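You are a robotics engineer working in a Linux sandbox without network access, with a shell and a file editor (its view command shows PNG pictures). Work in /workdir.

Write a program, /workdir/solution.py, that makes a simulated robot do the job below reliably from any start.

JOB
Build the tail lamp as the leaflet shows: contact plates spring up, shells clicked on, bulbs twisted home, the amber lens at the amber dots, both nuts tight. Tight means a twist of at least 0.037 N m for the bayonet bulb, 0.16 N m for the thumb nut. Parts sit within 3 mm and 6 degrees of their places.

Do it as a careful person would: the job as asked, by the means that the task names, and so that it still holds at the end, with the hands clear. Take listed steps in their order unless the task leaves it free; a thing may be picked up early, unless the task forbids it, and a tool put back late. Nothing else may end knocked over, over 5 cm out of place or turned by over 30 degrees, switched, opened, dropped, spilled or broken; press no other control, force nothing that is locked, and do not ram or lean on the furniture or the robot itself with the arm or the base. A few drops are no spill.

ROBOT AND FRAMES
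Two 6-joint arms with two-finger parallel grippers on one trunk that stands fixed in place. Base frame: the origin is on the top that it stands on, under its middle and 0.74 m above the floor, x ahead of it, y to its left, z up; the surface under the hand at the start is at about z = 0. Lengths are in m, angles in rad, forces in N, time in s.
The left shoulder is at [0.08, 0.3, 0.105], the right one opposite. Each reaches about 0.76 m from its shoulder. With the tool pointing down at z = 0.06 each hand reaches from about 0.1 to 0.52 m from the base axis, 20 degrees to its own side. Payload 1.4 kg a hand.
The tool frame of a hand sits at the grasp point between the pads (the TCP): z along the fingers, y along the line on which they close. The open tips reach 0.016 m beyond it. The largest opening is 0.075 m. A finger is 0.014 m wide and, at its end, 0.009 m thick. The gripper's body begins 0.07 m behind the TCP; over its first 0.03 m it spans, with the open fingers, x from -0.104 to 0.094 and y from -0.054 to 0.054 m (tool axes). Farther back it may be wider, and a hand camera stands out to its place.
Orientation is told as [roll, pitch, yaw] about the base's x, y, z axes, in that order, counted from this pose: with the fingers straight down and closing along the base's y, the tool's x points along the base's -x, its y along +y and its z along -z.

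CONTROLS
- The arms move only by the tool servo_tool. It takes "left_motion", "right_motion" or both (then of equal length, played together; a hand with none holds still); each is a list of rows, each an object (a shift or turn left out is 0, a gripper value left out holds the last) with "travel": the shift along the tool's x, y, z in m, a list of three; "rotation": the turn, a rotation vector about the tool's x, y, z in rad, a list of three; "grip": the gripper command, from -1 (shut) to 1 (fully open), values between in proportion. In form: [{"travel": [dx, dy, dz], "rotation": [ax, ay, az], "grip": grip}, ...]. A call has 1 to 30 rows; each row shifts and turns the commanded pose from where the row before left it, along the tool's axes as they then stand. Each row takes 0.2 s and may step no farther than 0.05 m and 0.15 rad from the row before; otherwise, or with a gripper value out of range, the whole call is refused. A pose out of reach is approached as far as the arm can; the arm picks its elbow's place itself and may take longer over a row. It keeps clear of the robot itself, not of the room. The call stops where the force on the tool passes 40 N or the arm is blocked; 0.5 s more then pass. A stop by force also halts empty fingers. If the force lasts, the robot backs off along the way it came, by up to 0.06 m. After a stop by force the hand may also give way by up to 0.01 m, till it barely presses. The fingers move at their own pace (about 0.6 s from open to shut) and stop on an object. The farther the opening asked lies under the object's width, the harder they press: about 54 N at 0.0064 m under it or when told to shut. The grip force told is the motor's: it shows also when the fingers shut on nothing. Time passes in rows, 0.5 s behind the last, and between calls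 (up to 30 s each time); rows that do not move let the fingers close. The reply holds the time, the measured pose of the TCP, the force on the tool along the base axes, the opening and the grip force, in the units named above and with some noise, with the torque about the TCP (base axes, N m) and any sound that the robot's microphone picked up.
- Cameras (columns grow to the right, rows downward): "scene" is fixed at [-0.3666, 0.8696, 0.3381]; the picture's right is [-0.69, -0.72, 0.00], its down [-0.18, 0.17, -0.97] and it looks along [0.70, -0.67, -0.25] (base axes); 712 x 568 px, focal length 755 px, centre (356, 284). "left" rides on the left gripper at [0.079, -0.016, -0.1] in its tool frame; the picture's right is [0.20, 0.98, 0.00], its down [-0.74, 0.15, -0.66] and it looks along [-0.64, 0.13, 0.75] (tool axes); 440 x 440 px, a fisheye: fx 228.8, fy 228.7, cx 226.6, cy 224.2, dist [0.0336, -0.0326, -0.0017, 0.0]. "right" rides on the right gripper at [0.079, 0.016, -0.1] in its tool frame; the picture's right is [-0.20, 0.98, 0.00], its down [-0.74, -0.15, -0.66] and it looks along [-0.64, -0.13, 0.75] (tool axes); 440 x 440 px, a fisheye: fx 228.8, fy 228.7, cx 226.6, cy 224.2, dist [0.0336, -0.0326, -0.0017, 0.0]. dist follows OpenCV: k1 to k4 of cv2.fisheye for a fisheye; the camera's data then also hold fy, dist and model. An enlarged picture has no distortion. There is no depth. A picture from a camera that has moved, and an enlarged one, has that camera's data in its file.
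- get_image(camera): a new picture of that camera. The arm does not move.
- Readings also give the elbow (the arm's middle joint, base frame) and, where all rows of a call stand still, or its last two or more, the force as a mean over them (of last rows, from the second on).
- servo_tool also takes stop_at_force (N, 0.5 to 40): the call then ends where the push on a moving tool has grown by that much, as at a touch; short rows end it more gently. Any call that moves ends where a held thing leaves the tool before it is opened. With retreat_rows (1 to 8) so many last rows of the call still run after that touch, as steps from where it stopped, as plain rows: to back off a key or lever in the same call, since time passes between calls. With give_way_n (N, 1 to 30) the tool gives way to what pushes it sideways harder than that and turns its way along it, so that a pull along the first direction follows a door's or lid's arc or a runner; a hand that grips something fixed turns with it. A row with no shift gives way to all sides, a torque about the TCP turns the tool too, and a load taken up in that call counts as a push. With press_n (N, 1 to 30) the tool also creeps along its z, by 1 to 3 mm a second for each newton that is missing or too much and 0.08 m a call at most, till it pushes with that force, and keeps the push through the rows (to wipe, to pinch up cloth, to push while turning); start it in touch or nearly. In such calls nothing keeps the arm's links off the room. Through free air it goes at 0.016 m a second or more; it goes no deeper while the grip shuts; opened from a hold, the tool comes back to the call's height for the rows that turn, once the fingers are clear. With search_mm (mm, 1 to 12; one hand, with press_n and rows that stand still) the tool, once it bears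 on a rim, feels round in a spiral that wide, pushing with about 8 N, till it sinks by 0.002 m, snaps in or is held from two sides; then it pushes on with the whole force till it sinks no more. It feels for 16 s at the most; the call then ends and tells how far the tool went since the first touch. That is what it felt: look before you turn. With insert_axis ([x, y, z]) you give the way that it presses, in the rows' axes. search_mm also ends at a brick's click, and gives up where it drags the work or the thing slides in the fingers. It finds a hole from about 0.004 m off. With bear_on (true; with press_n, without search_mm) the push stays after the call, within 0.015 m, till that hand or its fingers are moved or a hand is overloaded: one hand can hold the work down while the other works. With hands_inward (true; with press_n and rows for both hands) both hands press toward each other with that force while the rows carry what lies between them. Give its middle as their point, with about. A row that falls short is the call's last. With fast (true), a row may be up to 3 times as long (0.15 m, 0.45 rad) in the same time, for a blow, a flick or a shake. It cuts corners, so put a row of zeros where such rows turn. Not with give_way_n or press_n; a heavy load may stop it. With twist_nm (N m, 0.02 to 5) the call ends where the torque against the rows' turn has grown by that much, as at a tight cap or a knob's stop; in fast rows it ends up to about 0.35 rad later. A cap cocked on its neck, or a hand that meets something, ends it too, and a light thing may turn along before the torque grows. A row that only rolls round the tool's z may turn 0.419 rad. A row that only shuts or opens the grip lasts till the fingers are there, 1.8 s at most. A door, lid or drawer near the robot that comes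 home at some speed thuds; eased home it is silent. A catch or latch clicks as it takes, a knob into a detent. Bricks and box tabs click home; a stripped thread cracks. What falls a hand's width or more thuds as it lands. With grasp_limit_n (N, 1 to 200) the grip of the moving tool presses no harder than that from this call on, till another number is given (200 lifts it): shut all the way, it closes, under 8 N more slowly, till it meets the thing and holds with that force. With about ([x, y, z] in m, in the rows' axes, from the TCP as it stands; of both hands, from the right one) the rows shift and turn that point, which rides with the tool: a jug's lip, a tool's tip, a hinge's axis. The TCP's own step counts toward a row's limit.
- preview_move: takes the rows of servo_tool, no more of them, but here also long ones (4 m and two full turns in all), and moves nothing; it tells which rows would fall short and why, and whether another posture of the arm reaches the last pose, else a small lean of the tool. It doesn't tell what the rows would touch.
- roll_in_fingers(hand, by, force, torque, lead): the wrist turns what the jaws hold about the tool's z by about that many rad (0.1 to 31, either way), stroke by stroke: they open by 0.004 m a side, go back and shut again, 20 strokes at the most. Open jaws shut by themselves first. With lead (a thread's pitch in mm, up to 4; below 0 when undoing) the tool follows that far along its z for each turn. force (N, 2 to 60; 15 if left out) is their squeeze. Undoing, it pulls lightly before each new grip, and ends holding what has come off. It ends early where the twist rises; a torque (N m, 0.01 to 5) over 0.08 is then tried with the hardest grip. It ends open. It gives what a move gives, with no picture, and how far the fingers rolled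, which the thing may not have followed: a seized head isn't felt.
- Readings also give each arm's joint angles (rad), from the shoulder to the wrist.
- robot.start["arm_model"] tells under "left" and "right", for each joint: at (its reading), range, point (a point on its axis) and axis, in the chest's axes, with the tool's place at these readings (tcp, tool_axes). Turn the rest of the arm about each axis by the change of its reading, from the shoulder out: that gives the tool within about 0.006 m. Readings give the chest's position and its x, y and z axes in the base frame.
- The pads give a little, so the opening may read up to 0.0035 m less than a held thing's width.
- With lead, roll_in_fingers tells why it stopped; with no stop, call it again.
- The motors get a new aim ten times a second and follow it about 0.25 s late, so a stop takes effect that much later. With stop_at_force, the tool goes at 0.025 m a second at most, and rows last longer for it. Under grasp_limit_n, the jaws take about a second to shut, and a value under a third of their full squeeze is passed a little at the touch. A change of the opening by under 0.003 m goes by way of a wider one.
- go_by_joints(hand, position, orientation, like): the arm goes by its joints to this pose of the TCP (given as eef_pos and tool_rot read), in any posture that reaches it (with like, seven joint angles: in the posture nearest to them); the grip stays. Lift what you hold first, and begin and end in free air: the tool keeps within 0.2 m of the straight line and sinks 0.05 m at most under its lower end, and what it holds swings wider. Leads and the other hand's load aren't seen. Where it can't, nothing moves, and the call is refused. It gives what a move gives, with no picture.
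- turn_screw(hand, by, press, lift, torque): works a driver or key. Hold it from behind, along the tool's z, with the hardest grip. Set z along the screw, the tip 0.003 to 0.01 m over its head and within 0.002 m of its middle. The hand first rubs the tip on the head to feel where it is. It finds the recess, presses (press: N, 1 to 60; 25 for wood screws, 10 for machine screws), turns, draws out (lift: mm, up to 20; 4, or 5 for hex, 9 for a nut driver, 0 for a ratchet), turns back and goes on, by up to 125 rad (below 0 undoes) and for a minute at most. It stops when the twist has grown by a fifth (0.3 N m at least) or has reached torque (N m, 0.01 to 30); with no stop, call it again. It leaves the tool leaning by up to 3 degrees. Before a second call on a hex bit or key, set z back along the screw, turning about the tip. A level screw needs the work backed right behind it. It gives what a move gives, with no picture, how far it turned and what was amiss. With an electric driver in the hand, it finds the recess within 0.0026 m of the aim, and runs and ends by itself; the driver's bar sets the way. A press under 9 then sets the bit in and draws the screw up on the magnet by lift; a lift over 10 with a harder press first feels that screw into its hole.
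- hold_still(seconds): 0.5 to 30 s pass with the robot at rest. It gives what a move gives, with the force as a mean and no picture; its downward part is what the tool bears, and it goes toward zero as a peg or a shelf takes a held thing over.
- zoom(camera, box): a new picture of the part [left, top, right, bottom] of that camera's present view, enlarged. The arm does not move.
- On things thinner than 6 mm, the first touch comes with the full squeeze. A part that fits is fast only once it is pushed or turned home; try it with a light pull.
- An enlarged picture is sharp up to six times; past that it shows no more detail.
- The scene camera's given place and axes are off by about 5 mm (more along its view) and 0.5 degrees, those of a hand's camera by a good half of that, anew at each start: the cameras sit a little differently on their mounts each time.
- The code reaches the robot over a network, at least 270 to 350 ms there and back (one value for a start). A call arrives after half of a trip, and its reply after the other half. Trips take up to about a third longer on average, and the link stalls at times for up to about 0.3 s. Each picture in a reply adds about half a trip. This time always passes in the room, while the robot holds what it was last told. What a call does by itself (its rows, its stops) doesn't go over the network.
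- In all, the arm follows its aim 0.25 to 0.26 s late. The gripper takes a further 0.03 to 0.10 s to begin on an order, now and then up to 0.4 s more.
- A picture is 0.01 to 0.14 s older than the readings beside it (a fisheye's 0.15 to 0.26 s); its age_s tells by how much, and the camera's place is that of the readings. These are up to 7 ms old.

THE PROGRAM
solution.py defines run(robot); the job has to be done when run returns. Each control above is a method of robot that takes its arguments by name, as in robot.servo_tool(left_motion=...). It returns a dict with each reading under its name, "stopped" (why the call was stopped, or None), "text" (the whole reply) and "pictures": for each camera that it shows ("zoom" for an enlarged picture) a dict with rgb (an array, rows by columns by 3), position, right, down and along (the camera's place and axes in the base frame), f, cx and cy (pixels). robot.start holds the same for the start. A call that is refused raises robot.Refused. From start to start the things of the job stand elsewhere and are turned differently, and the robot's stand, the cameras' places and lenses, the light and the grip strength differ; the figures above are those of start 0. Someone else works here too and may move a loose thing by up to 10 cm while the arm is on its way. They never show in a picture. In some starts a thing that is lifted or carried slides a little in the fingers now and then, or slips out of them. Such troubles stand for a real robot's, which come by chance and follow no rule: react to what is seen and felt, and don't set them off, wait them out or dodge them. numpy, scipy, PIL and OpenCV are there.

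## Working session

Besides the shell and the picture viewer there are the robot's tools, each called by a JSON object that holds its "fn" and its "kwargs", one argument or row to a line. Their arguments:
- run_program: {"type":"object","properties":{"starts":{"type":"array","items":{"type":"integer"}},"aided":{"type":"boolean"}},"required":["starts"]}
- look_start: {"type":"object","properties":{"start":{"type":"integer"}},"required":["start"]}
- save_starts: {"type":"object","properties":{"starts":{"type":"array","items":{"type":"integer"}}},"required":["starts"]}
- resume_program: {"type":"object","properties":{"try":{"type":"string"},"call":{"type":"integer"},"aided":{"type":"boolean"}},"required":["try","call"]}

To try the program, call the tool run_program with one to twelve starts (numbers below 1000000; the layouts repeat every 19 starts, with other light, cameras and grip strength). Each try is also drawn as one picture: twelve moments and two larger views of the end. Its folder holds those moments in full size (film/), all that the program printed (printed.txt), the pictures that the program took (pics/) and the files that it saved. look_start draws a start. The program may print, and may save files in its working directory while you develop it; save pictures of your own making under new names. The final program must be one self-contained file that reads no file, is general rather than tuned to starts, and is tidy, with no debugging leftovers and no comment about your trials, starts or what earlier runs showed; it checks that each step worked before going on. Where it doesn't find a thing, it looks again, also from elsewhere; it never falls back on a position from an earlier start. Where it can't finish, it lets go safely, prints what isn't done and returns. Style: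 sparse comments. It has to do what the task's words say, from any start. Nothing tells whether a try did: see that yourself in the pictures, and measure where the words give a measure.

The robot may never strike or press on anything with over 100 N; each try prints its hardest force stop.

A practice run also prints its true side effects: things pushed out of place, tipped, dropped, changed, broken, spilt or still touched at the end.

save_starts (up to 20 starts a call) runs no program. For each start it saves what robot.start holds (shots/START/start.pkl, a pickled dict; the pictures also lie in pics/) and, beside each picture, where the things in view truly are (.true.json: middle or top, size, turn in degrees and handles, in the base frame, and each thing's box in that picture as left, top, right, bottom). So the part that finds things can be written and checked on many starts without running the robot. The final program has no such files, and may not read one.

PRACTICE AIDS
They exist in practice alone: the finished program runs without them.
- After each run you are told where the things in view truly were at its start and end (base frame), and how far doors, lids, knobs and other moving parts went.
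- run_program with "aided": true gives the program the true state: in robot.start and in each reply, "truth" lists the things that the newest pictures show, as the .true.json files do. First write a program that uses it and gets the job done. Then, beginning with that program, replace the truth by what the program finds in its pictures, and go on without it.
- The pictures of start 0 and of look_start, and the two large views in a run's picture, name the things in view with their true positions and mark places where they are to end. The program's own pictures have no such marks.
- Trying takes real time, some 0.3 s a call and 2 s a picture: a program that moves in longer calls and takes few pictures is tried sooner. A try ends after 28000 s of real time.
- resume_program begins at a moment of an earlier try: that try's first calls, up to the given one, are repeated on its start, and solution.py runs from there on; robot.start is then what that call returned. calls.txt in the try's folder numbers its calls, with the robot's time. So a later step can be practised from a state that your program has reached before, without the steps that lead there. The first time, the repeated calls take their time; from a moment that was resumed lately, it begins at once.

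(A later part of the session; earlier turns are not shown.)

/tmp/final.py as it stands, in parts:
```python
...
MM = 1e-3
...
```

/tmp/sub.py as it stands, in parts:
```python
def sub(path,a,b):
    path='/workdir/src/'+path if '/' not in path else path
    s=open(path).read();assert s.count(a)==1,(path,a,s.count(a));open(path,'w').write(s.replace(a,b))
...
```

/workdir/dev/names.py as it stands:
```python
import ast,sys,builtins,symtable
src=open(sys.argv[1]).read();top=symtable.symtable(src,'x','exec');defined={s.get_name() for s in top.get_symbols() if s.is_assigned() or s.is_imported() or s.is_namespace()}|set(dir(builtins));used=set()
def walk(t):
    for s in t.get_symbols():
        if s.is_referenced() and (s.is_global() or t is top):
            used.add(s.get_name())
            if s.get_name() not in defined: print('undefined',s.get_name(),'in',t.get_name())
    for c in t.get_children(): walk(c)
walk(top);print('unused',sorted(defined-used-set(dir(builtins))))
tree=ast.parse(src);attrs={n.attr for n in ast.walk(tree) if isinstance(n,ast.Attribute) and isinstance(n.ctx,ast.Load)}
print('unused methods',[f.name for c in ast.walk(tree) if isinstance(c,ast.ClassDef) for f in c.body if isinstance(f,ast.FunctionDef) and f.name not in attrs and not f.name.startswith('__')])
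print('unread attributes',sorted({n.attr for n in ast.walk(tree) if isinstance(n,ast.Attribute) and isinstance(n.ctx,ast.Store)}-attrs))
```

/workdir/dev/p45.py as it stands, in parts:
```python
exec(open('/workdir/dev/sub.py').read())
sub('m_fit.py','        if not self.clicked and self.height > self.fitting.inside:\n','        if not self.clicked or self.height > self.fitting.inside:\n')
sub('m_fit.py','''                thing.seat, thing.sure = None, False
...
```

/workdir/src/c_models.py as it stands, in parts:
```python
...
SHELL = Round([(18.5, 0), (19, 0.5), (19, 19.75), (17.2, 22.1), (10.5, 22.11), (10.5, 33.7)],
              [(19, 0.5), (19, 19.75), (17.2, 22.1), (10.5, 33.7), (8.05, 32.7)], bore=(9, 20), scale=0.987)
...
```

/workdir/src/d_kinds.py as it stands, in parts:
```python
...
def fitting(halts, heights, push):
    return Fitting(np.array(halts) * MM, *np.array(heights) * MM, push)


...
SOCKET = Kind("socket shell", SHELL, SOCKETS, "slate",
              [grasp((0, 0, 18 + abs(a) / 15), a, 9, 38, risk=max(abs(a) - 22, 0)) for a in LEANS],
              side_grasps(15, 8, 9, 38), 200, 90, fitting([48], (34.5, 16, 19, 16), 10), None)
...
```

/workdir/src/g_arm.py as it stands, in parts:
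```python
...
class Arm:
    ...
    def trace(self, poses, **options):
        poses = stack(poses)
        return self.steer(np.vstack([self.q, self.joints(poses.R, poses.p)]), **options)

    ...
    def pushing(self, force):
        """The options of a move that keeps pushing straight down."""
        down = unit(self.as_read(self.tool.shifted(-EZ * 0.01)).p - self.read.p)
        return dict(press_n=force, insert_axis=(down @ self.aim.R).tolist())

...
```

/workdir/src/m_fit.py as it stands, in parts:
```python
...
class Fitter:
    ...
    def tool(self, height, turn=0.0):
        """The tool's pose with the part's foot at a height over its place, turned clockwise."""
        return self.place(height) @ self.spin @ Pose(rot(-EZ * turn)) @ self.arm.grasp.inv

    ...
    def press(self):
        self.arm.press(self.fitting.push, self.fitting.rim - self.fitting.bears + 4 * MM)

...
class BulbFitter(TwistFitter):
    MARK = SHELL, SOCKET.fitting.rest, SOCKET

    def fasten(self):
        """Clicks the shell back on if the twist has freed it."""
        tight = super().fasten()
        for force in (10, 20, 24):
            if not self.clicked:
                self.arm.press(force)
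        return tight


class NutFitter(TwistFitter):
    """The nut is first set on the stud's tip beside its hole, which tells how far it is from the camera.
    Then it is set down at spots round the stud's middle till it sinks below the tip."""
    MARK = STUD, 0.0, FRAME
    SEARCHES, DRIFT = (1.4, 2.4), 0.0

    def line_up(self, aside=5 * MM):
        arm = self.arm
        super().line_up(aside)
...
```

```bash
cd /workdir; cat src/d_kinds.py; cat src/g_arm.py; cat dev/sub.py; cat mk.sh; cat dev/x29.py
```

```text
# ---------------------------------------------------------------- the kinds of part and how each is held

# pose: the tool in the part's frame; spins: how many turns about the part's axis give the same grasp;
# risk: the further cost of pressing the part home with it.
Grasp = namedtuple("Grasp", "pose width spins cost risk")


def grasp(contact, lean, depth, width, spins=24, turn=0, cost=0.0, risk=0.0):
    """Closes along the part's y turned by turn, leaning about that line, the contact depth beyond the TCP."""
    R = rot(EZ * turn * DEG) @ rot(-EY * lean * DEG) @ TOOL_DOWN
    pose = Pose(R, (np.array(contact) - R[:, 2] * depth) * MM)
    return Grasp(pose, width * MM, spins, cost + min(abs(lean) / 30, 1.3) ** 2, risk)


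def side_grasps(high, low, depth, width, turns=(0, 180)):
    """Grasps all round a toppled part: at height high from its top's side, at low from its foot's."""
    leans = [*range(35, 61, 3), *range(65, 116, 10), *range(120, 146, 3), 160, 180]
    return [grasp((0, 0, high if a < 90 else low), k * a, depth, width, 1, turn)
            for a in leans for k in (-1, 1) for turn in turns]


LEANS = (0, 10, -10, 20, -20, 30, -30, 37, -37, 43)

# places: y along the lamp (mm); shade: its colour; squeeze: N; lying: its tilt (degrees) when it lies on its side.
Kind = namedtuple("Kind", "name model places shade grasps side_grasps squeeze lying fitting twist")
# Heights of its foot: where to look on the way down, at the rim it must pass, where it comes to bear,
# the most that counts as in, and when home; push: N.
Fitting = namedtuple("Fitting", "halts rim bears inside rest push")
# least and most: how far it may take to turn home; torque: what counts as tight; pitch: m a turn;
# aside: how far the fingers' broad backs have to point away from the lenses.
Twist = namedtuple("Twist", "least most torque pitch aside")


def fitting(halts, heights, push):
    return Fitting(np.array(halts) * MM, *np.array(heights) * MM, push)


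CONTACT = Kind("contact plate", PLATE, SOCKETS, "dark",
               [grasp((-3, 0, 12.5 + abs(a) / 14), a, 9, 0.7, 1, turn, risk=max(abs(a) - 28, 0))
                for a in (*LEANS, -43, -51) for turn in (90, 270)]
               + [grasp((-3, 0, 12.5), a, 10, 28.6, 1, turn, 3, 8) for a in LEANS[:7] for turn in (0, 180)],
               side_grasps(1.8, 1.8, 11.5, 26.5, (0, 90, 180, 270)), 200, None,
               fitting([36], (22.5, 20, 21, 20), 4), None)
SOCKET = Kind("socket shell", SHELL, SOCKETS, "slate",
              [grasp((0, 0, 18 + abs(a) / 15), a, 9, 38, risk=max(abs(a) - 22, 0)) for a in LEANS],
              side_grasps(15, 8, 9, 38), 200, 90, fitting([48], (34.5, 16, 19, 16), 10), None)
LIGHT = Kind("bulb", BULB, SOCKETS, "brass", [grasp((0, 0, 27), a, 9, 19) for a in LEANS], side_grasps(27, 27, 11.5, 19),
             16, 85.5, fitting([63], (50, 36.5, 39.5, 34.5), 4), Twist(70 * DEG, 330 * DEG, 0.07, 8 * MM, 0))
AMBER, RED, WHITE = (Kind(name + " lens", LENS, (y,), name, [grasp((0, 0, 25 + abs(a) / 10), a, 4, 45.5) for a in LEANS],
                          side_grasps(25, 25, 6, 45.5), 25, 97, fitting([80], (39, 16, 19, 16), 4), None)
                     for name, y in zip(("amber", "red", "white"), SOCKETS))
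FRAME = Kind("bezel", BEZEL, (0,), "grey",
             [grasp((0, y, 2.5), a, 10 - abs(a) / 15, 58, 2, 90, cost) for a in LEANS
              for y, cost in ((-33, 0), (0, 2.5), (33, 3), (-66, 3), (66, 5))]
             + [grasp((0, 0, 2.5), a, 14.5 + abs(a) / 10, 58, 2, 90, 12) for a in LEANS[:7]],
             [], 200, None, fitting([88, 70], (53, 23, 27, 23), 2), None)
THUMB = Kind("thumb nut", NUT, STUDS, "brass", [grasp((0, 0, 10.5 + abs(a) / 15), a, 10, 23.6) for a in LEANS],
             side_grasps(12, 7, 11.5, 23.6), 35, 90, fitting([56], (37.5, 34, 35.3, 28), 4),
             Twist(1900 * DEG, 3200 * DEG, 0.18, 1 * MM, 71 * DEG))
KINDS = (CONTACT, SOCKET, LIGHT, AMBER, RED, WHITE, FRAME, THUMB)


def resting(model, R):
    """The model turned by R, on the table with its middle over the origin."""
    return Pose(R, -flat(R @ model.middle) - EZ * (np.vstack(model.solids()) @ R[2]).min())


class Thing:
    """A part on the table or in the lamp. It is sure once it has been recognised from close by."""

    def __init__(self, kind, pose, votes=0.0):
        self.kind, self.pose, self.votes = kind, pose, votes
        self.seat, self.sure, self.turned, self.tried, self.setbacks = None, False, 0.0, [], 0

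    @property
    def model(self):
        return self.kind.model

    @property
    def middle(self):
        return self.pose(self.model.middle)

    @property
    def points(self):
        return self.pose(np.vstack(self.model.solids()))

    @property
    def top(self):
        return self.points[:, 2].max()

    @property
    def upright(self):
        return angle(self.pose.z, EZ) < 45 * DEG

    def partly_in(self, seat):
        """Whether it is so far into a seat that lifting it would take something else along."""
        clings = self.kind is not CONTACT and self.model is not LENS
        return (clings and norm(flat(self.pose.p - seat.p)) < 6 * MM and angle(self.pose.z, EZ) < 12 * DEG
                and self.points[:, 2].min() < (self.kind.fitting.rim + self.kind.fitting.inside) / 2)


# ---------------------------------------------------------------- one arm

class Failed(Exception):
    """A step that did not work out."""


# How far each joint trails its command, and how far a pressing hand creeps in a row for each newton.
FRICTION = np.radians([0.05, 0.17, 0.17, 0.4, 0.48, 0.5])
CREEP = 0.3 * MM


def hull(opening):
    """Points on the fingers, the gripper's body and its camera, in the tool frame."""
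    cuts = [(16, -7, 9), (5, -31, 9), (-4, -38, 13), (-13, -46, 17),
            (-24, -54, 21), (-35, -63, 26), (-48, -80, 32), (-62, -102, 38)]
    outlines = [((7, thick, z), (back / 2, thick, z), (back, thick, z), (back, 0, z)) for z, back, thick in cuts]
    finger = np.vstack([(7, 0, 16), *outlines]) * MM + EY * opening / 2
    camera = np.vstack([block((60, 0, -130), (100, 22, -102)), np.array([(88, 0, -92), (88, 22, -92)]) * MM])
    rim = np.vstack([np.linspace((-100, 6, 0), (-100, 54, 0), 5), np.linspace((-100, 54, 0), (9, 54, 0), 9)[1:], (9, 27, 0)])
    side = np.vstack([finger, (rim - EZ * 70) * MM, (rim[::2] - EZ * 100) * MM, camera])
    return np.vstack([side, side * [1, -1, 1]])


def between(a, b, count):
    step = b.minus(a)
    return [a.moved(step * (i + 1) / count) for i in range(count)]


def read_pose(reply, hand):
    return Pose(Rotation.from_euler("xyz", reply[hand + "_tool_rot"]).as_matrix() @ TOOL_DOWN, reply[hand + "_eef_pos"])


class Arm:
    """Moves and looks in true coordinates. read and aim are the tool's pose as the motors tell it and are told it;
    lead is how far the aim has lately had to lie beyond the reading."""

    def __init__(self, cell, hand, start):
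        self.cell, self.hand, self.belief = cell, hand, cell.belief
        self.link = self.belief.links[hand]
        self.read = self.aim = read_pose(start, hand)
        self.lead, self.heading = np.zeros(6), 0.0
        self.q = self.link.joints(self.read.R, self.read.p)
        self.lens = View(start["pictures"][hand])
        self.held = self.grasp = self.table = None
        self.parked, self.push = False, 0.0
        self.update(start)

    def update(self, reply):
        if self.hand + "_eef_pos" in reply:
            self.opening, self.angles = reply[self.hand + "_grip_width"], list(reply[self.hand + "_joint angles"])
            self.push = reply[self.hand + "_wrist_force"][2]
            self.is_at(read_pose(reply, self.hand))

    def is_at(self, read):
        q = self.link.joints(read.R, read.p)
        if np.isfinite(q).all():
            if np.abs(q - self.q).max() > 0.1 * DEG:
                self.belief.forget(self.hand, np.abs(q - self.q))
            self.read, self.q = read, q

    @property
    def tool(self):
        return self.belief.tool(self.hand, self.q)

    def joints(self, R, p):
        return self.belief.joints(self.hand, R, p)

    def as_read(self, pose):
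        q = self.joints(pose.R, pose.p)
        if not np.isfinite(q).all():
            raise Failed("a pose is out of reach")
        return self.link.pose(q)

    def body(self):
        """Points on the gripper and on what it holds, in the tool frame."""
        load = [self.grasp(solid) for solid in self.held.model.solids()] if self.held else []
        return np.vstack([hull(self.opening)] + [points[::3] for points in load])

    # Moving

    def play(self, aims, grip=None, **options):
        """Commands a series of poses as read; tells whether a twist or a search ended the move."""
        rows = []
        for a, b in zip([self.aim] + aims, aims):
            step = a.inv @ b
            parts = [a] + between(a, b, int(max(norm(step.p) / 0.049, norm(unrot(step.R)) / 0.148)) + 1)
            moves = [c.inv @ d for c, d in zip(parts, parts[1:])]
            rows += [{"travel": move.p.round(7).tolist(), "rotation": unrot(move.R).round(7).tolist()} for move in moves]
        if grip is not None:
            rows[0]["grip"] = float(np.clip(2 * grip / OPENING - 1, -1, 1))
        for i in range(0, len(rows), 30):
            reply = self.cell.call("servo_tool", **{self.hand + "_motion": rows[i:i + 30]}, **options)
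            if reply["stopped"] or "out of reach" in reply["text"]:
                self.relax()
                if re.search("twist|torque|it sank|held from two|drag|slid", reply["stopped"] or ""):
                    return True
                miss = aims[-1].minus(self.read)
                if reply["stopped"] or norm(miss[:3]) > 4 * MM or norm(miss[3:]) > 3 * DEG:
                    raise Failed(f"the {self.hand} hand did not get where it was sent")
                return False
        self.aim = aims[-1]
        if "press_n" in options:
            self.relax()
        return False

    def relax(self):
        """Makes the present pose the commanded one, which takes the push off what the hand touches."""
        self.aim = self.read
        orientation = Rotation.from_matrix(self.read.R @ TOOL_DOWN).as_euler("xyz").tolist()
        with contextlib.suppress(Failed):
            self.cell.call("go_by_joints", hand=self.hand, position=self.read.p.tolist(), orientation=orientation,
                           like=self.angles)

    def grip(self, opening, **options):
        self.play([self.aim], opening, **options)

    def steer(self, path, grip=None, free=True, **options):
        """Along joint angles from the present ones on, each joint led by as much as its friction holds it back."""
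        if not np.isfinite(path).all():
            raise Failed("a pose is out of reach")
        path = np.clip(path, self.link.limits[:, 0] + 1.3 * DEG, self.link.limits[:, 1] - 1.3 * DEG)
        padded = np.vstack([path[0], path, path[-1]])
        way = np.tanh((padded[3:] - padded[:-3]) / (0.08 * DEG))
        aims = [self.link.pose(q).moved(self.lead) for q in path[1:] + FRICTION * way]
        ended = self.play([self.aim] * (grip is not None) + aims + aims[-1:] * 2, grip, **options)
        if free:
            most = np.repeat([3.5 * MM, 0.7 * DEG], 3)
            self.lead = np.clip(self.lead + 0.6 * np.clip(self.link.pose(path[-1]).minus(self.read), -most, most), -most, most)
        return ended

    def trace(self, poses, **options):
        poses = stack(poses)
        return self.steer(np.vstack([self.q, self.joints(poses.R, poses.p)]), **options)

    def line(self, *goals, step=0.012, **options):
        """Straight from pose to pose."""
        poses = [self.tool]
        for goal in goals:
            change = goal.minus(poses[-1])
            poses += between(poses[-1], goal, int(max(norm(change[:3]) / step, norm(change[3:]) / (8 * step))) + 1)
        self.trace(poses[1:], **options)

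    def settle(self, goal, aim=0.8 * MM):
        """Down to a pose, and down to it anew while the tool ends up beside it."""
        for within in (aim, aim, 4 * MM):
            self.line(goal.shifted(EZ * 4 * MM), goal, step=3 * MM)
            if norm(goal.minus(self.tool)[:2]) < within:
                return
        raise Failed(f"the {self.hand} hand did not get where it was sent")

    def pushing(self, force):
        """The options of a move that keeps pushing straight down."""
        down = unit(self.as_read(self.tool.shifted(-EZ * 0.01)).p - self.read.p)
        return dict(press_n=force, insert_axis=(down @ self.aim.R).tolist())

    def press(self, force, depth=0.0, sway=0.0):
        """Creeps down by up to depth till the hand bears on something, swaying along ever new lines and rocking with it."""
        count = 5 + int(depth / (CREEP * force))
        beat = np.arange(1, 1 + (count + 3) // 4 * 4) * np.pi / 4
        self.heading += 2.0
        lines = self.heading + beat // np.pi * 0.8
        shifts = np.sin(beat)[:, None] * np.c_[np.cos(lines), np.sin(lines), 0 * lines]
        rocks = 10 * np.sin(np.outer(beat, [0.5, 0.75, 1.25])) * np.sign(np.sin(self.heading))
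        self.play([self.aim.moved(sway * step) for step in np.c_[shifts, rocks]], **self.pushing(force))

    def seek(self, force, radius):
        """Feels round for the hole under what the hand holds."""
        self.play([self.aim] * 20, search_mm=radius, **self.pushing(force))

    def raised(self, pose, height, body):
        """Joints that hold the body above a height over this pose, leaning outward as far as the wrist needs,
        and drawn away from the shoulder if it is near."""
        out = flat(pose.p - self.link.base)
        R = rot(np.cross(unit(out), EZ) * np.arange(0, 75, 1.5)[:, None] * DEG) @ pose.R
        rise = np.maximum(height - (R[:, 2] @ body.T).min(1) - pose.p[2], 0)[:, None]
        away = np.maximum(np.minimum(1.5 * np.minimum(rise, height - 0.04), 0.17 - norm(out)), 0)
        q = self.joints(R, pose.p + EZ * rise + unit(out) * away)
        margin = self.link.margin(q)
        return q[np.argmax(np.minimum(margin, 2 * DEG))]

    def route(self, goal, height, body, drawn_in):
        """Joints that climb to a height, draw the arm in, swing it round, stretch it out and come down."""
        def climb(pose):
            foot = pose(body)[:, 2].min()
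            return [self.raised(pose, h, body) for h in np.r_[np.arange(foot, height, 0.012), height]]
        up, down = climb(self.tool), climb(goal)
        corners = np.array([up[-1], up[-1], down[-1], down[-1]])
        corners[1:3, 1:4] += drawn_in * (np.radians([0, 95, 85]) - corners[1:3, 1:4])
        over = np.vstack([np.linspace(a, b, int(np.nan_to_num(np.abs(b - a).max()) / (2.5 * DEG)) + 3)
                          for a, b in zip(corners, corners[1:])])
        return np.array(up + [self.raised(self.belief.tool(self.hand, q), height, body) for q in over] + down[::-1])

    def travel(self, goal, grip=None):
        """Up, over and down to a pose with the narrower opening, on the lowest way that soon gets clear of everything."""
        if grip is not None and grip < self.opening - 3 * MM:
            self.grip(grip)
        body, room, routes = self.body(), self.cell.room(self.held), []
        for drawn_in, height in itertools.product((0, 0.5, 1), (0.075, 0.1, 0.13, 0.17)):
            path = self.route(goal, height, body, drawn_in)
            if np.isfinite(path).all():
                points = np.array([self.belief.tool(self.hand, q)(body) for q in path])
                gaps = np.min([room.gaps(points).min(1), room.wrist_gaps(self.link, path),
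                               self.link.elbow_room(path, self.opening)], 0)
                way = np.r_[0, np.cumsum(norm(np.diff(flat(points[:, 0]), axis=0)))]
                wanted = np.minimum(np.minimum(gaps[0] + 0.7 * way, gaps[-1] + 0.7 * (way[-1] - way)), 0.015)
                short = np.maximum(wanted - gaps, 0)
                if gaps.min() > min(gaps[0], gaps[-1], 0) - 3 * MM:
                    routes.append((short.max() + 10 * short @ np.gradient(way) + 0.003 * (height + way[-1]), path))
                    if short.max() < 3 * MM:
                        break
        if not routes:
            raise Failed("there is no clear way to a pose")
        self.follow(min(routes, key=lambda route: route[0])[1])
        if grip is not None and grip > self.opening + 3 * MM:
            self.grip(grip)

    def follow(self, path):
        poses = [self.link.pose(q) for q in path]
        moves = np.array([b.minus(a) for a, b in zip(poses, poses[1:])])
        pace = 0.03 if self.held else 0.04
        rows = np.r_[0, np.cumsum(np.maximum(norm(moves[:, :3]) / pace, norm(moves[:, 3:]) / 0.135) + 1e-6)]
        count = int(rows[-1]) + 3
        marks = np.cumsum(np.minimum(np.minimum(np.arange(count), np.arange(count)[::-1]) + 1, 2))
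        at = marks / marks[-1] * rows[-1]
        self.steer(np.vstack([self.q, np.column_stack([np.interp(at, rows, joint) for joint in path.T])]))

    # Looking

    def view(self, picture):
        view = View(picture)
        self.is_at(view.told @ self.belief.mounts[self.hand].inv)
        view.q, view.hand, view.opening = self.q, self.hand, self.opening
        view.pose = self.belief.camera(self.hand, self.q)
        return view

    def look(self):
        return self.view(self.cell.call("get_image", camera=self.hand)["pictures"][self.hand])

    def zoom(self, points, margin=8 * MM):
        self.lens.pose = self.belief.camera(self.hand, self.q)
        u = self.lens.pixels(points)
        half = max(np.ptp(u, axis=0).max() / 2 + margin * self.lens.scale(points.mean(0)), self.lens.size[0] / 12)
        half = min(half, self.lens.size.min() / 2)
        middle = np.clip((u.min(0) + u.max(0)) / 2, half, self.lens.size - half)
        box = np.round(np.r_[middle - half, middle + half]).astype(int).tolist()
        return self.view(self.cell.call("zoom", camera=self.hand, box=box)["pictures"]["zoom"])

    def unblocked(self, view, but=None):
        """A view from where the camera is now believed to be, without the gripper and the things other than but."""
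        tool = self.belief.tool(self.hand, view.q)
        view.pose = tool @ self.belief.mount(self.hand)
        solids = [tool(solid) for solid in Fingers(view.opening).solids()]
        for thing in self.cell.things:
            pose = tool @ self.grasp if thing is self.held else thing.pose
            nearer = but is None or norm(pose.p - view.pose.p) < norm(but.pose.p - view.pose.p) - 0.02
            if thing.sure and thing is not but and nearer:
                solids += [pose(solid) for solid in thing.model.solids()]
        return view.behind(solids)

    def calibrate(self, view, model, thing, least, share=0.55):
        """Fits a thing whose pose follows from the filter's state, and lets the filter learn from it."""
        H = self.belief.slopes(self.hand, view.q, thing)
        pose, doubt = thing(self.belief.x), self.belief.doubt(H)
        sigma = np.sqrt(np.diag(doubt))
        fit = locate(view, model, pose, np.linalg.inv(doubt), np.clip(3.5 * sigma[:3].max(), 4 * MM, 0.07),
                     2 * sigma[2], min(2.5 * sigma[5], 10 * DEG))
        change = fit.pose.minus(pose)
        good = fit.count > least and fit.share > max(share, np.interp(norm(change[:3]), (2 * MM, 4 * MM), (0, 0.8)))
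        if good:
            self.belief.absorb(H, change, fit.info)
        return good

    def sight_lamp(self, view=None, least=25):
        """Calibrates on the lamp; where much of it should show but does not fit, with more doubt in the filter."""
        view, before = self.unblocked(view or self.look()), self.belief.P
        if self.calibrate(view, LAMP, self.belief.lamp, least):
            return True
        if len(in_picture(view, LAMP, self.belief.lamp())[0]) > 100:
            self.belief.loosen()
            if self.calibrate(view, LAMP, self.belief.lamp, 90, 0.85):
                return True
            self.belief.P = before
        return False

    def sight_fingers(self, view):
        view.pose = self.belief.camera(self.hand, view.q)
        return self.calibrate(view, Fingers(view.opening), lambda x: self.belief.tool(self.hand, view.q, x), 70)


def sub(path,a,b):
    path='/workdir/src/'+path if '/' not in path else path
    s=open(path).read();assert s.count(a)==1,(path,a,s.count(a));open(path,'w').write(s.replace(a,b))
def between(path,a,b,new):
    path='/workdir/src/'+path if '/' not in path else path
    s=open(path).read();i=s.index(a);j=s.index(b,i) if b else len(s);open(path,'w').write(s[:i]+new+s[j:])
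#!/bin/sh
cd /workdir; cat src/[a-z]_*.py dev/rec.py "$@" > solution.py; python3 -m py_compile solution.py
```

```bash
cd /workdir; cat > dev/p46.py <<'EOF'
exec(open('/workdir/dev/sub.py').read())
sub('m_fit.py','''    MARK = SHELL, SOCKET.fitting.rest, SOCKET

''','''    MARK = SHELL, SOCKET.fitting.rest, SOCKET
    SEARCHES = (2, 3, 4)

    def wring(self):
        turns = 0.2 * (1 - np.cos(np.arange(1, 17) * np.pi / 4))
        self.arm.trace([self.tool(self.height, turn) for turn in turns], free=False, **self.arm.pushing(5))

    def sway(self):
        self.arm.press(6, 0.02, 2.5 * MM)

    def enter(self, radius):
        """A bulb that sticks in the shell's mouth is wrung in, since feeling round may lever the shell off."""
        for way in (self.press, self.wring, self.wring, self.sway, self.wring):
            way()
            if self.height < self.fitting.inside:
                return True
        return super().enter(radius)

''')
EOF
python3 dev/p46.py; cat dev/rec.py | head -150; cat src/n_job.py
```

```text
# ---- development recorder
import pickle, time, os
from PIL import Image
np.set_printoptions(linewidth=200,suppress=True,precision=1)
LOG=open('log.txt','w');N=[0];CPU=[0];SC=np.array([MM]*3+[DEG]*3)
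def P(*a): print(N[0],*a,file=LOG,flush=True)
_call=Cell.call
def _c(self,name,**k):
    CPU[0]=time.process_time()
    try: r=_call(self,name,**k)
    except Failed as e: P('REFUSED',name,e);raise
    N[0]+=1
    if name not in('get_image','zoom'):
        h=k.get('hand') or ('left' if 'left_motion' in k else 'right');a=self.arms[HANDS.index(h)]
        extra=[l for l in r['text'].split('\n') if l and not l.startswith(('left_','right_','t:','chest','left joint','right joint'))]
        opt={x:y for x,y in k.items() if not x.endswith('motion') and x not in('hand','insert_axis')};extra=[l for l in extra if not l.startswith(('stopped','stops so far','head pan'))]
        a.torque=np.array(r.get(h+'_ft_torque',[0,0,0]))
        if name=='go_by_joints': P('  sync',h[0],a.tool.p*1000,r['stopped'] or '',extra or '')
        elif name!='preview_move': P(' ',h[0],len(k.get(h+'_motion',[])),'t%.0f'%r['t'],a.tool.p*1000,'F',np.round(r[h+'_wrist_force']).astype(int),'Tz%.2f'%a.torque[2],'w%.1f'%(a.opening*1000),opt or '',r['stopped'] or '',extra or '')
    elif 'heard' in r['text']: P('  pic',[l for l in r['text'].split('\n') if 'heard' in l])
    return r
Cell.call=_c
def _draw(v,model,pose,text):
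    k=440/v.size.max();im=cv2.resize((255*(v.rgb/255)**.7*(1-.3*v.hidden[...,None])).astype('uint8'),None,fx=k,fy=k)
    for u in in_picture(v,model,pose)[1]: cv2.circle(im,tuple(np.round(((u+.5)*k-.5)*16).astype(int).tolist()),8,(255,0,255),-1,cv2.LINE_AA,4)
    cv2.putText(im,text,(3,14),0,.45,(255,255,0),1,cv2.LINE_AA);return im
_locate=locate
def locate(view,model,pose,prior,across,deep=0.,turn=0.):
    f=_locate(view,model,pose,prior,across,deep,turn);name={id(SHELL):'shell',id(LENS):'lens',id(BULB):'bulb',id(NUT):'nut',id(STUD):'stud'}.get(id(model),type(model).__name__)
    P('   fit',name,'%.2f'%f.share,f.count,f.pose.p*1000,'d',f.pose.minus(pose)/SC)
    os.makedirs('fit',exist_ok=True);Image.fromarray(_draw(view,model,f.pose,'%d %s %.2f'%(N[0],name,f.share))).save('fit/%03d_%s.jpg'%(N[0],name),quality=88)
    pickle.dump((view.pose.R,view.pose.p,f.pose.R,f.pose.p,pose.R,pose.p,np.packbits(view.hidden),prior,across,deep),open('fit/%03d_%s.pkl'%(N[0],name),'wb'))
    return f
NAMED={'bulb contact plate':CONTACT,'socket shell':SOCKET,'bayonet bulb':LIGHT,'amber lens':AMBER,'red lens':RED,'white lens':WHITE,'bezel':FRAME,'thumb nut':THUMB}
def checkpoint(cell,name):
    b=cell.belief;T=lambda p:p and (p.R,p.p)
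    d=dict(n=N[0],x=b.x,P=b.P,start=cell.start0,things=[(t.kind.name,T(t.pose),t.seat,t.sure,t.votes,t.tried) for t in cell.things],fix=cell.fixtures,bare=cell.bare,
           arms=[(T(a.aim),T(a.read),a.q,a.opening,a.held and cell.things.index(a.held),T(a.grasp),a.table,a.parked) for a in cell.arms])
    pickle.dump(d,open('ck_%s.pkl'%name,'wb'));P('== checkpoint',name,'cpu %.0f'%CPU[0])
def restore(robot,path):
    d=pickle.load(open('/workdir/runs/'+path,'rb'))
    class R: start=d['start']
    cell=Cell(R);cell.robot=robot;cell.start0=d['start'];cell.belief.x,cell.belief.P=d['x'],d['P'];N[0]=d['n'];cell.fixtures,cell.bare=d['fix'],d['bare'];K={k.name:k for k in KINDS}
    for n,p,*s in d['things']: t=Thing(K[n],Pose(*p));t.seat,t.sure,t.votes,t.tried=s;cell.things.append(t)
    for t in cell.things:
        if t.kind is SOCKET and t.seat is not None: cell.clicked[t.seat]=True
    for a,(aim,read,q,o,h,g,a.table,a.parked) in zip(cell.arms,d['arms']):
        a.aim,a.read,a.q,a.opening=Pose(*aim),Pose(*read),q,o;a.held=None if h is None else cell.things[h];a.grasp=g and Pose(*g)
    return cell
def wrap(owner,name,before=None,after=None):
    d=owner if isinstance(owner,dict) else None;f=d[name] if d else getattr(owner,name)
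    def g(*a,**k):
        if before: before(*a,**k)
        try: r=f(*a,**k)
        except Failed as e:
            if not hasattr(e,'told'): e.told=1;P('FAILED in',name,e)
            raise
        if after: after(r,*a,**k)
        return r
    if d: d[name]=g
    else: setattr(owner,name,g)
TRUE={}
def _truth(r,cell,*a,**k):
    tr=r.get('truth') or []
    if isinstance(tr,dict): tr=tr['things']
    if a[0] in('get_image','zoom'):
        TRUE['all']=tr
        for t in tr:
            if 'back' in t['name']: TRUE['back']=np.array(t['centre'])*[1,1,0]
            if t['name'] not in NAMED and 'centre' in t and sum(u['name']==t['name'] for u in tr)==1:
                was=TRUE.setdefault(t['name'],t)
                if norm(np.array(was['centre'])-t['centre'])>.004 or abs(was.get('yaw',0)-t.get('yaw',0))>3: P('>> MOVED',t['name'],was['centre'],t['centre'],was.get('yaw'),t.get('yaw'));TRUE[t['name']]=t
wrap(Cell,'call',after=_truth)
def T(f,tag,new=False):
    arm=f.arm
    if new and TRUE.get('all'): arm.cell.call('get_image',camera=arm.hand)
    s=TRUE.get('back',arm.cell.belief.lamp().p)+[0,f.y*MM,0];pose=arm.tool@arm.grasp;est=arm.belief.lamp().inv(pose.p)-[0,f.y*MM,0]
    tr=[(*np.round((np.array(t['centre'])-s)*1000).astype(int).tolist()[:2],round(t['foot_top_z'][0]*1000),t['yaw'],t['tilt']) for t in TRUE.get('all',[]) if norm((np.array(t['centre'])-s)[:2])<.025 and NAMED.get(t['name']) is f.kind]
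    P('>>',tag,f.kind.name.replace(' ','_'),f.y,arm.hand[0],'est',est*1000,'tilt %.0f'%(angle(pose.z,EZ)/DEG),'true',*(tr[0] if tr else ''),*([(int(round((t['centre'][0]-s[0])*1000)),int(round((t['centre'][1]-s[1])*1000)),round(t['foot_top_z'][0]*1000),t['tilt']) for t in TRUE.get('all',[]) if 'lens' in t['name']] if f.kind is FRAME else []))
def _turn(r,f,h,a,b,*x,**k):
    arm=f.arm
    if b>a:
        P('>> stroke %.0f'%(b/DEG),'stop',None if r is None else round(r/DEG),'Tz %.2f'%arm.torque[2],'off',(arm.tool(arm.grasp.p)-f.place(h).p)*1000)
        f.n=getattr(f,'n',0)+1
        if r is not None or f.n%4==1: T(f,'turned',True)
G=globals()
wrap(Cell,'__init__',after=lambda r,c,robot:setattr(c,'start0',{k:v for k,v in robot.start.items() if k!='truth'}))
wrap(Fitter,'look',after=lambda r,f:T(f,'look'));wrap(TwistFitter,'turn',after=_turn);wrap(Fitter,'sits_well',after=lambda r,f:P('>> sits',r,f.thing.pose.minus(f.place(f.fitting.rest)@f.spin)/SC))
for _c_ in [c for c in (Fitter,ShellFitter,LensFitter,BezelFitter,NutFitter,BulbFitter) if "enter" in c.__dict__]: wrap(_c_,'enter',after=lambda r,f,*a:T(f,'entered' if r else 'STUCK',True))
wrap(Fitter,'press',after=lambda r,f:T(f,'pressed',True));wrap(TwistFitter,'fasten',after=lambda r,f:P('>> tight',r))
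wrap(Fitter,'run',after=lambda r,f,*a:(T(f,'LEFT',True),checkpoint(f.cell,'%s%d'%(f.kind.name.split()[-1],f.y))))
wrap(G,'take',lambda c,t,m,*a:P('## take',t.kind.name,t.middle*1000,'tilt %.0f'%(angle(t.pose.z,EZ)/DEG),m.arm.hand,'cost %.1f lean %.0f'%(m.cost,angle(m.hold.z,-EZ)/DEG),'final %d'%(m.stroke/DEG) if m.final else ('to',m.goal.p*1000,int(angle(m.goal.z,EZ)/DEG))))
wrap(G,'examine',lambda c,t:P('## examine',t.kind.name,t.middle*1000,'%.2f'%t.votes));wrap(G,'recognise',after=lambda r,*a:P('   recognised',r[0] and r[0].name,'%.2f'%r[1].share,r[0] and (r[1].pose.p*1000,int(angle(r[1].pose.z,EZ)/DEG))))
wrap(G,'survey',lambda *a,**k:P('## survey'),lambda r,c,**k:(checkpoint(c,'first') if k else 0,P([(t.kind.name.split()[-1],round(float(t.votes),2),*np.int32(t.middle/MM)[:2].tolist()) for t in c.things]),checkpoint(c,'survey')))
for _n in('advance','put_down'): wrap(G,_n)
wrap(Arm,'travel')
wrap(G,'recover',lambda *a:P('## recover'))
wrap(Arm,'settle',after=lambda r,a,g,*x,**k:P('   settled',a.tool.minus(g)/SC,'lead',a.lead/SC))
def which(robot):
    if not os.path.exists('/tmp/cams.pkl'): return -1
    return int(np.argmin(norm(pickle.load(open('/tmp/cams.pkl','rb'))-robot.start['pictures']['scene']['position'])))
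class Budget(Exception): pass
CAP=[1200]
def _cap(cell,kind):
    if N[0]>CAP[0]: P('STOPPED budget',kind.name);raise Budget
wrap(G,'work_on',_cap)
_run=run
def run(robot):
    global ST
    ST=which(robot);P('start',ST)
    try: _run(robot)
    except Budget: print('budget')
    P('cpu %.0f'%CPU[0])
def begin(robot):
    global ST
    cell=Cell(robot);ST=which(robot);P('start',ST)
    for arm in cell.arms: arm.sight_fingers(arm.view(robot.start["pictures"][arm.hand]))
    survey(cell,first=True);return cell


# ---------------------------------------------------------------- the job

def empty_places(cell, kind):
    return [y for y in kind.places if not any(thing.kind is kind and thing.seat == y for thing in cell.things)]


def choose(cell, kind):
    """The next part and its place: the farthest place and the nearest part, but others after a setback."""
    empty = empty_places(cell, kind)
    alike = sorted((thing for thing in cell.things if thing.seat is None and thing.kind.shade == kind.shade
                    and (thing.kind is kind or not thing.sure)), key=lambda thing: (thing.kind is not kind, -thing.votes))
    if not alike:
        return None, None
    loose = [thing for thing in alike[:len(empty)] if thing.kind is alike[0].kind and thing.votes >= 0.5 * alike[0].votes]
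    for thing, y in itertools.product(loose, empty):
        if norm(flat(thing.middle - cell.seat(kind, y).p)) < 0.03:
            return thing, y
    empty.sort(key=lambda y: -norm(cell.seat(kind, y).p - np.mean([thing.middle for thing in loose], 0)))
    thing = min(loose, key=lambda thing: norm(thing.middle - cell.seat(kind, empty[0]).p) - 0.1 * thing.sure
                + thing.setbacks // 2)
    return thing, empty[thing.setbacks // 2 % len(empty)]


def find_move(cell, thing, seat):
    """Plans the next move. With none, what is in the way is looked at, and later less room is asked for."""
    room = cell.room(thing)
    spots = cell.spots(room, thing)
    for _ in range(1 + min(thing.setbacks, 5)):
        move = plan(cell.arms, room, thing, seat, spots)
        if np.isfinite(move.cost):
            return move
        room.field += 2.5 * MM
    thing.sure = False
    for other in cell.things[:]:
        near = min(norm(flat(other.middle - place)) for place in (thing.middle, seat.p)) < 0.08
        if near and other is not thing and not other.sure and not cell.is_spurious(other):
            examine(cell, other)
    raise Failed(f"the {thing.kind.name} cannot be reached")


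def advance(cell, thing, y):
    """Takes a part across the table toward its place, or fits it."""
    floor, seat = lowest(thing, thing.pose), cell.seat(thing.kind, y)
    origin = thing.pose = thing.pose.shifted(-EZ * floor * (floor < 4 * MM))
    partly_in, move = thing.partly_in(seat), find_move(cell, thing, seat)
    try:
        take(cell, thing, move, not partly_in)
        if move.final:
            FITTERS.get(thing.model, Fitter)(move, y).run(partly_in)
        else:
            put_down(move.arm, move.goal, move.hold)
    except Failed:
        recover(cell, thing, move, origin, seat)
        raise


def work_on(cell, kind):
    thing, y = choose(cell, kind)
    if thing is None:
        return survey(cell)
    try:
        return advance(cell, thing, y) if thing.sure else examine(cell, thing)
    except Failed:
        thing.setbacks += 1
        raise


def mind_shells(cell):
    """A shell that has popped off is to be pressed on again, through its bulb if that is in and still uncovered."""
    for y, clicked in cell.clicked.items():
        pile = [thing for thing in cell.things if thing.model in (SHELL, BULB, LENS)
                and norm(flat(thing.middle - cell.seat(SOCKET, y).p)) < 0.012]
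        if pile and not clicked and not any(thing.model is LENS for thing in pile):
            max(pile, key=lambda thing: thing.top).seat = None


def build(cell):
    """Works on the first step of the leaflet that is not done, till all are or one has used up its tries."""
    tries, trouble = Counter(), None
    while kind := next((kind for kind in KINDS if empty_places(cell, kind)), None):
        tries[kind.name] += 1
        if tries[kind.name] > 10 + 10 * len(kind.places):
            raise trouble or Failed(f"no {kind.name} could be fitted")
        try:
            work_on(cell, kind)
        except Failed as error:
            trouble = error
        mind_shells(cell)


def run(robot):
    cell = Cell(robot)
    try:
        for arm in cell.arms:
            arm.sight_fingers(arm.view(robot.start["pictures"][arm.hand]))
        survey(cell, first=True)
        build(cell)
    except Failed as error:
        print("Stopped:", error)
    for arm in cell.arms:
        if not arm.parked:
            with contextlib.suppress(Failed):
                cell.park(arm)
    missing = {kind.name: len(empty_places(cell, kind)) for kind in KINDS}
    missing[SOCKET.name] = list(cell.clicked.values()).count(False)
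    undone = [f"{count} x {name}" for name, count in missing.items() if count]
    print("Not done: " + ", ".join(undone) if undone else "The tail lamp is built.")
```

```bash
cd /workdir; ./mk.sh dev/x29.py; python3 dev/names.py solution.py; awk 'length>132' src/*.py; rm -rf old/src_040; cp -r src old/src_040
```

```text
undefined self in top
undefined ST in run
undefined ST in begin
unused ['begin', 'restore']
unused methods []
unread attributes []
```

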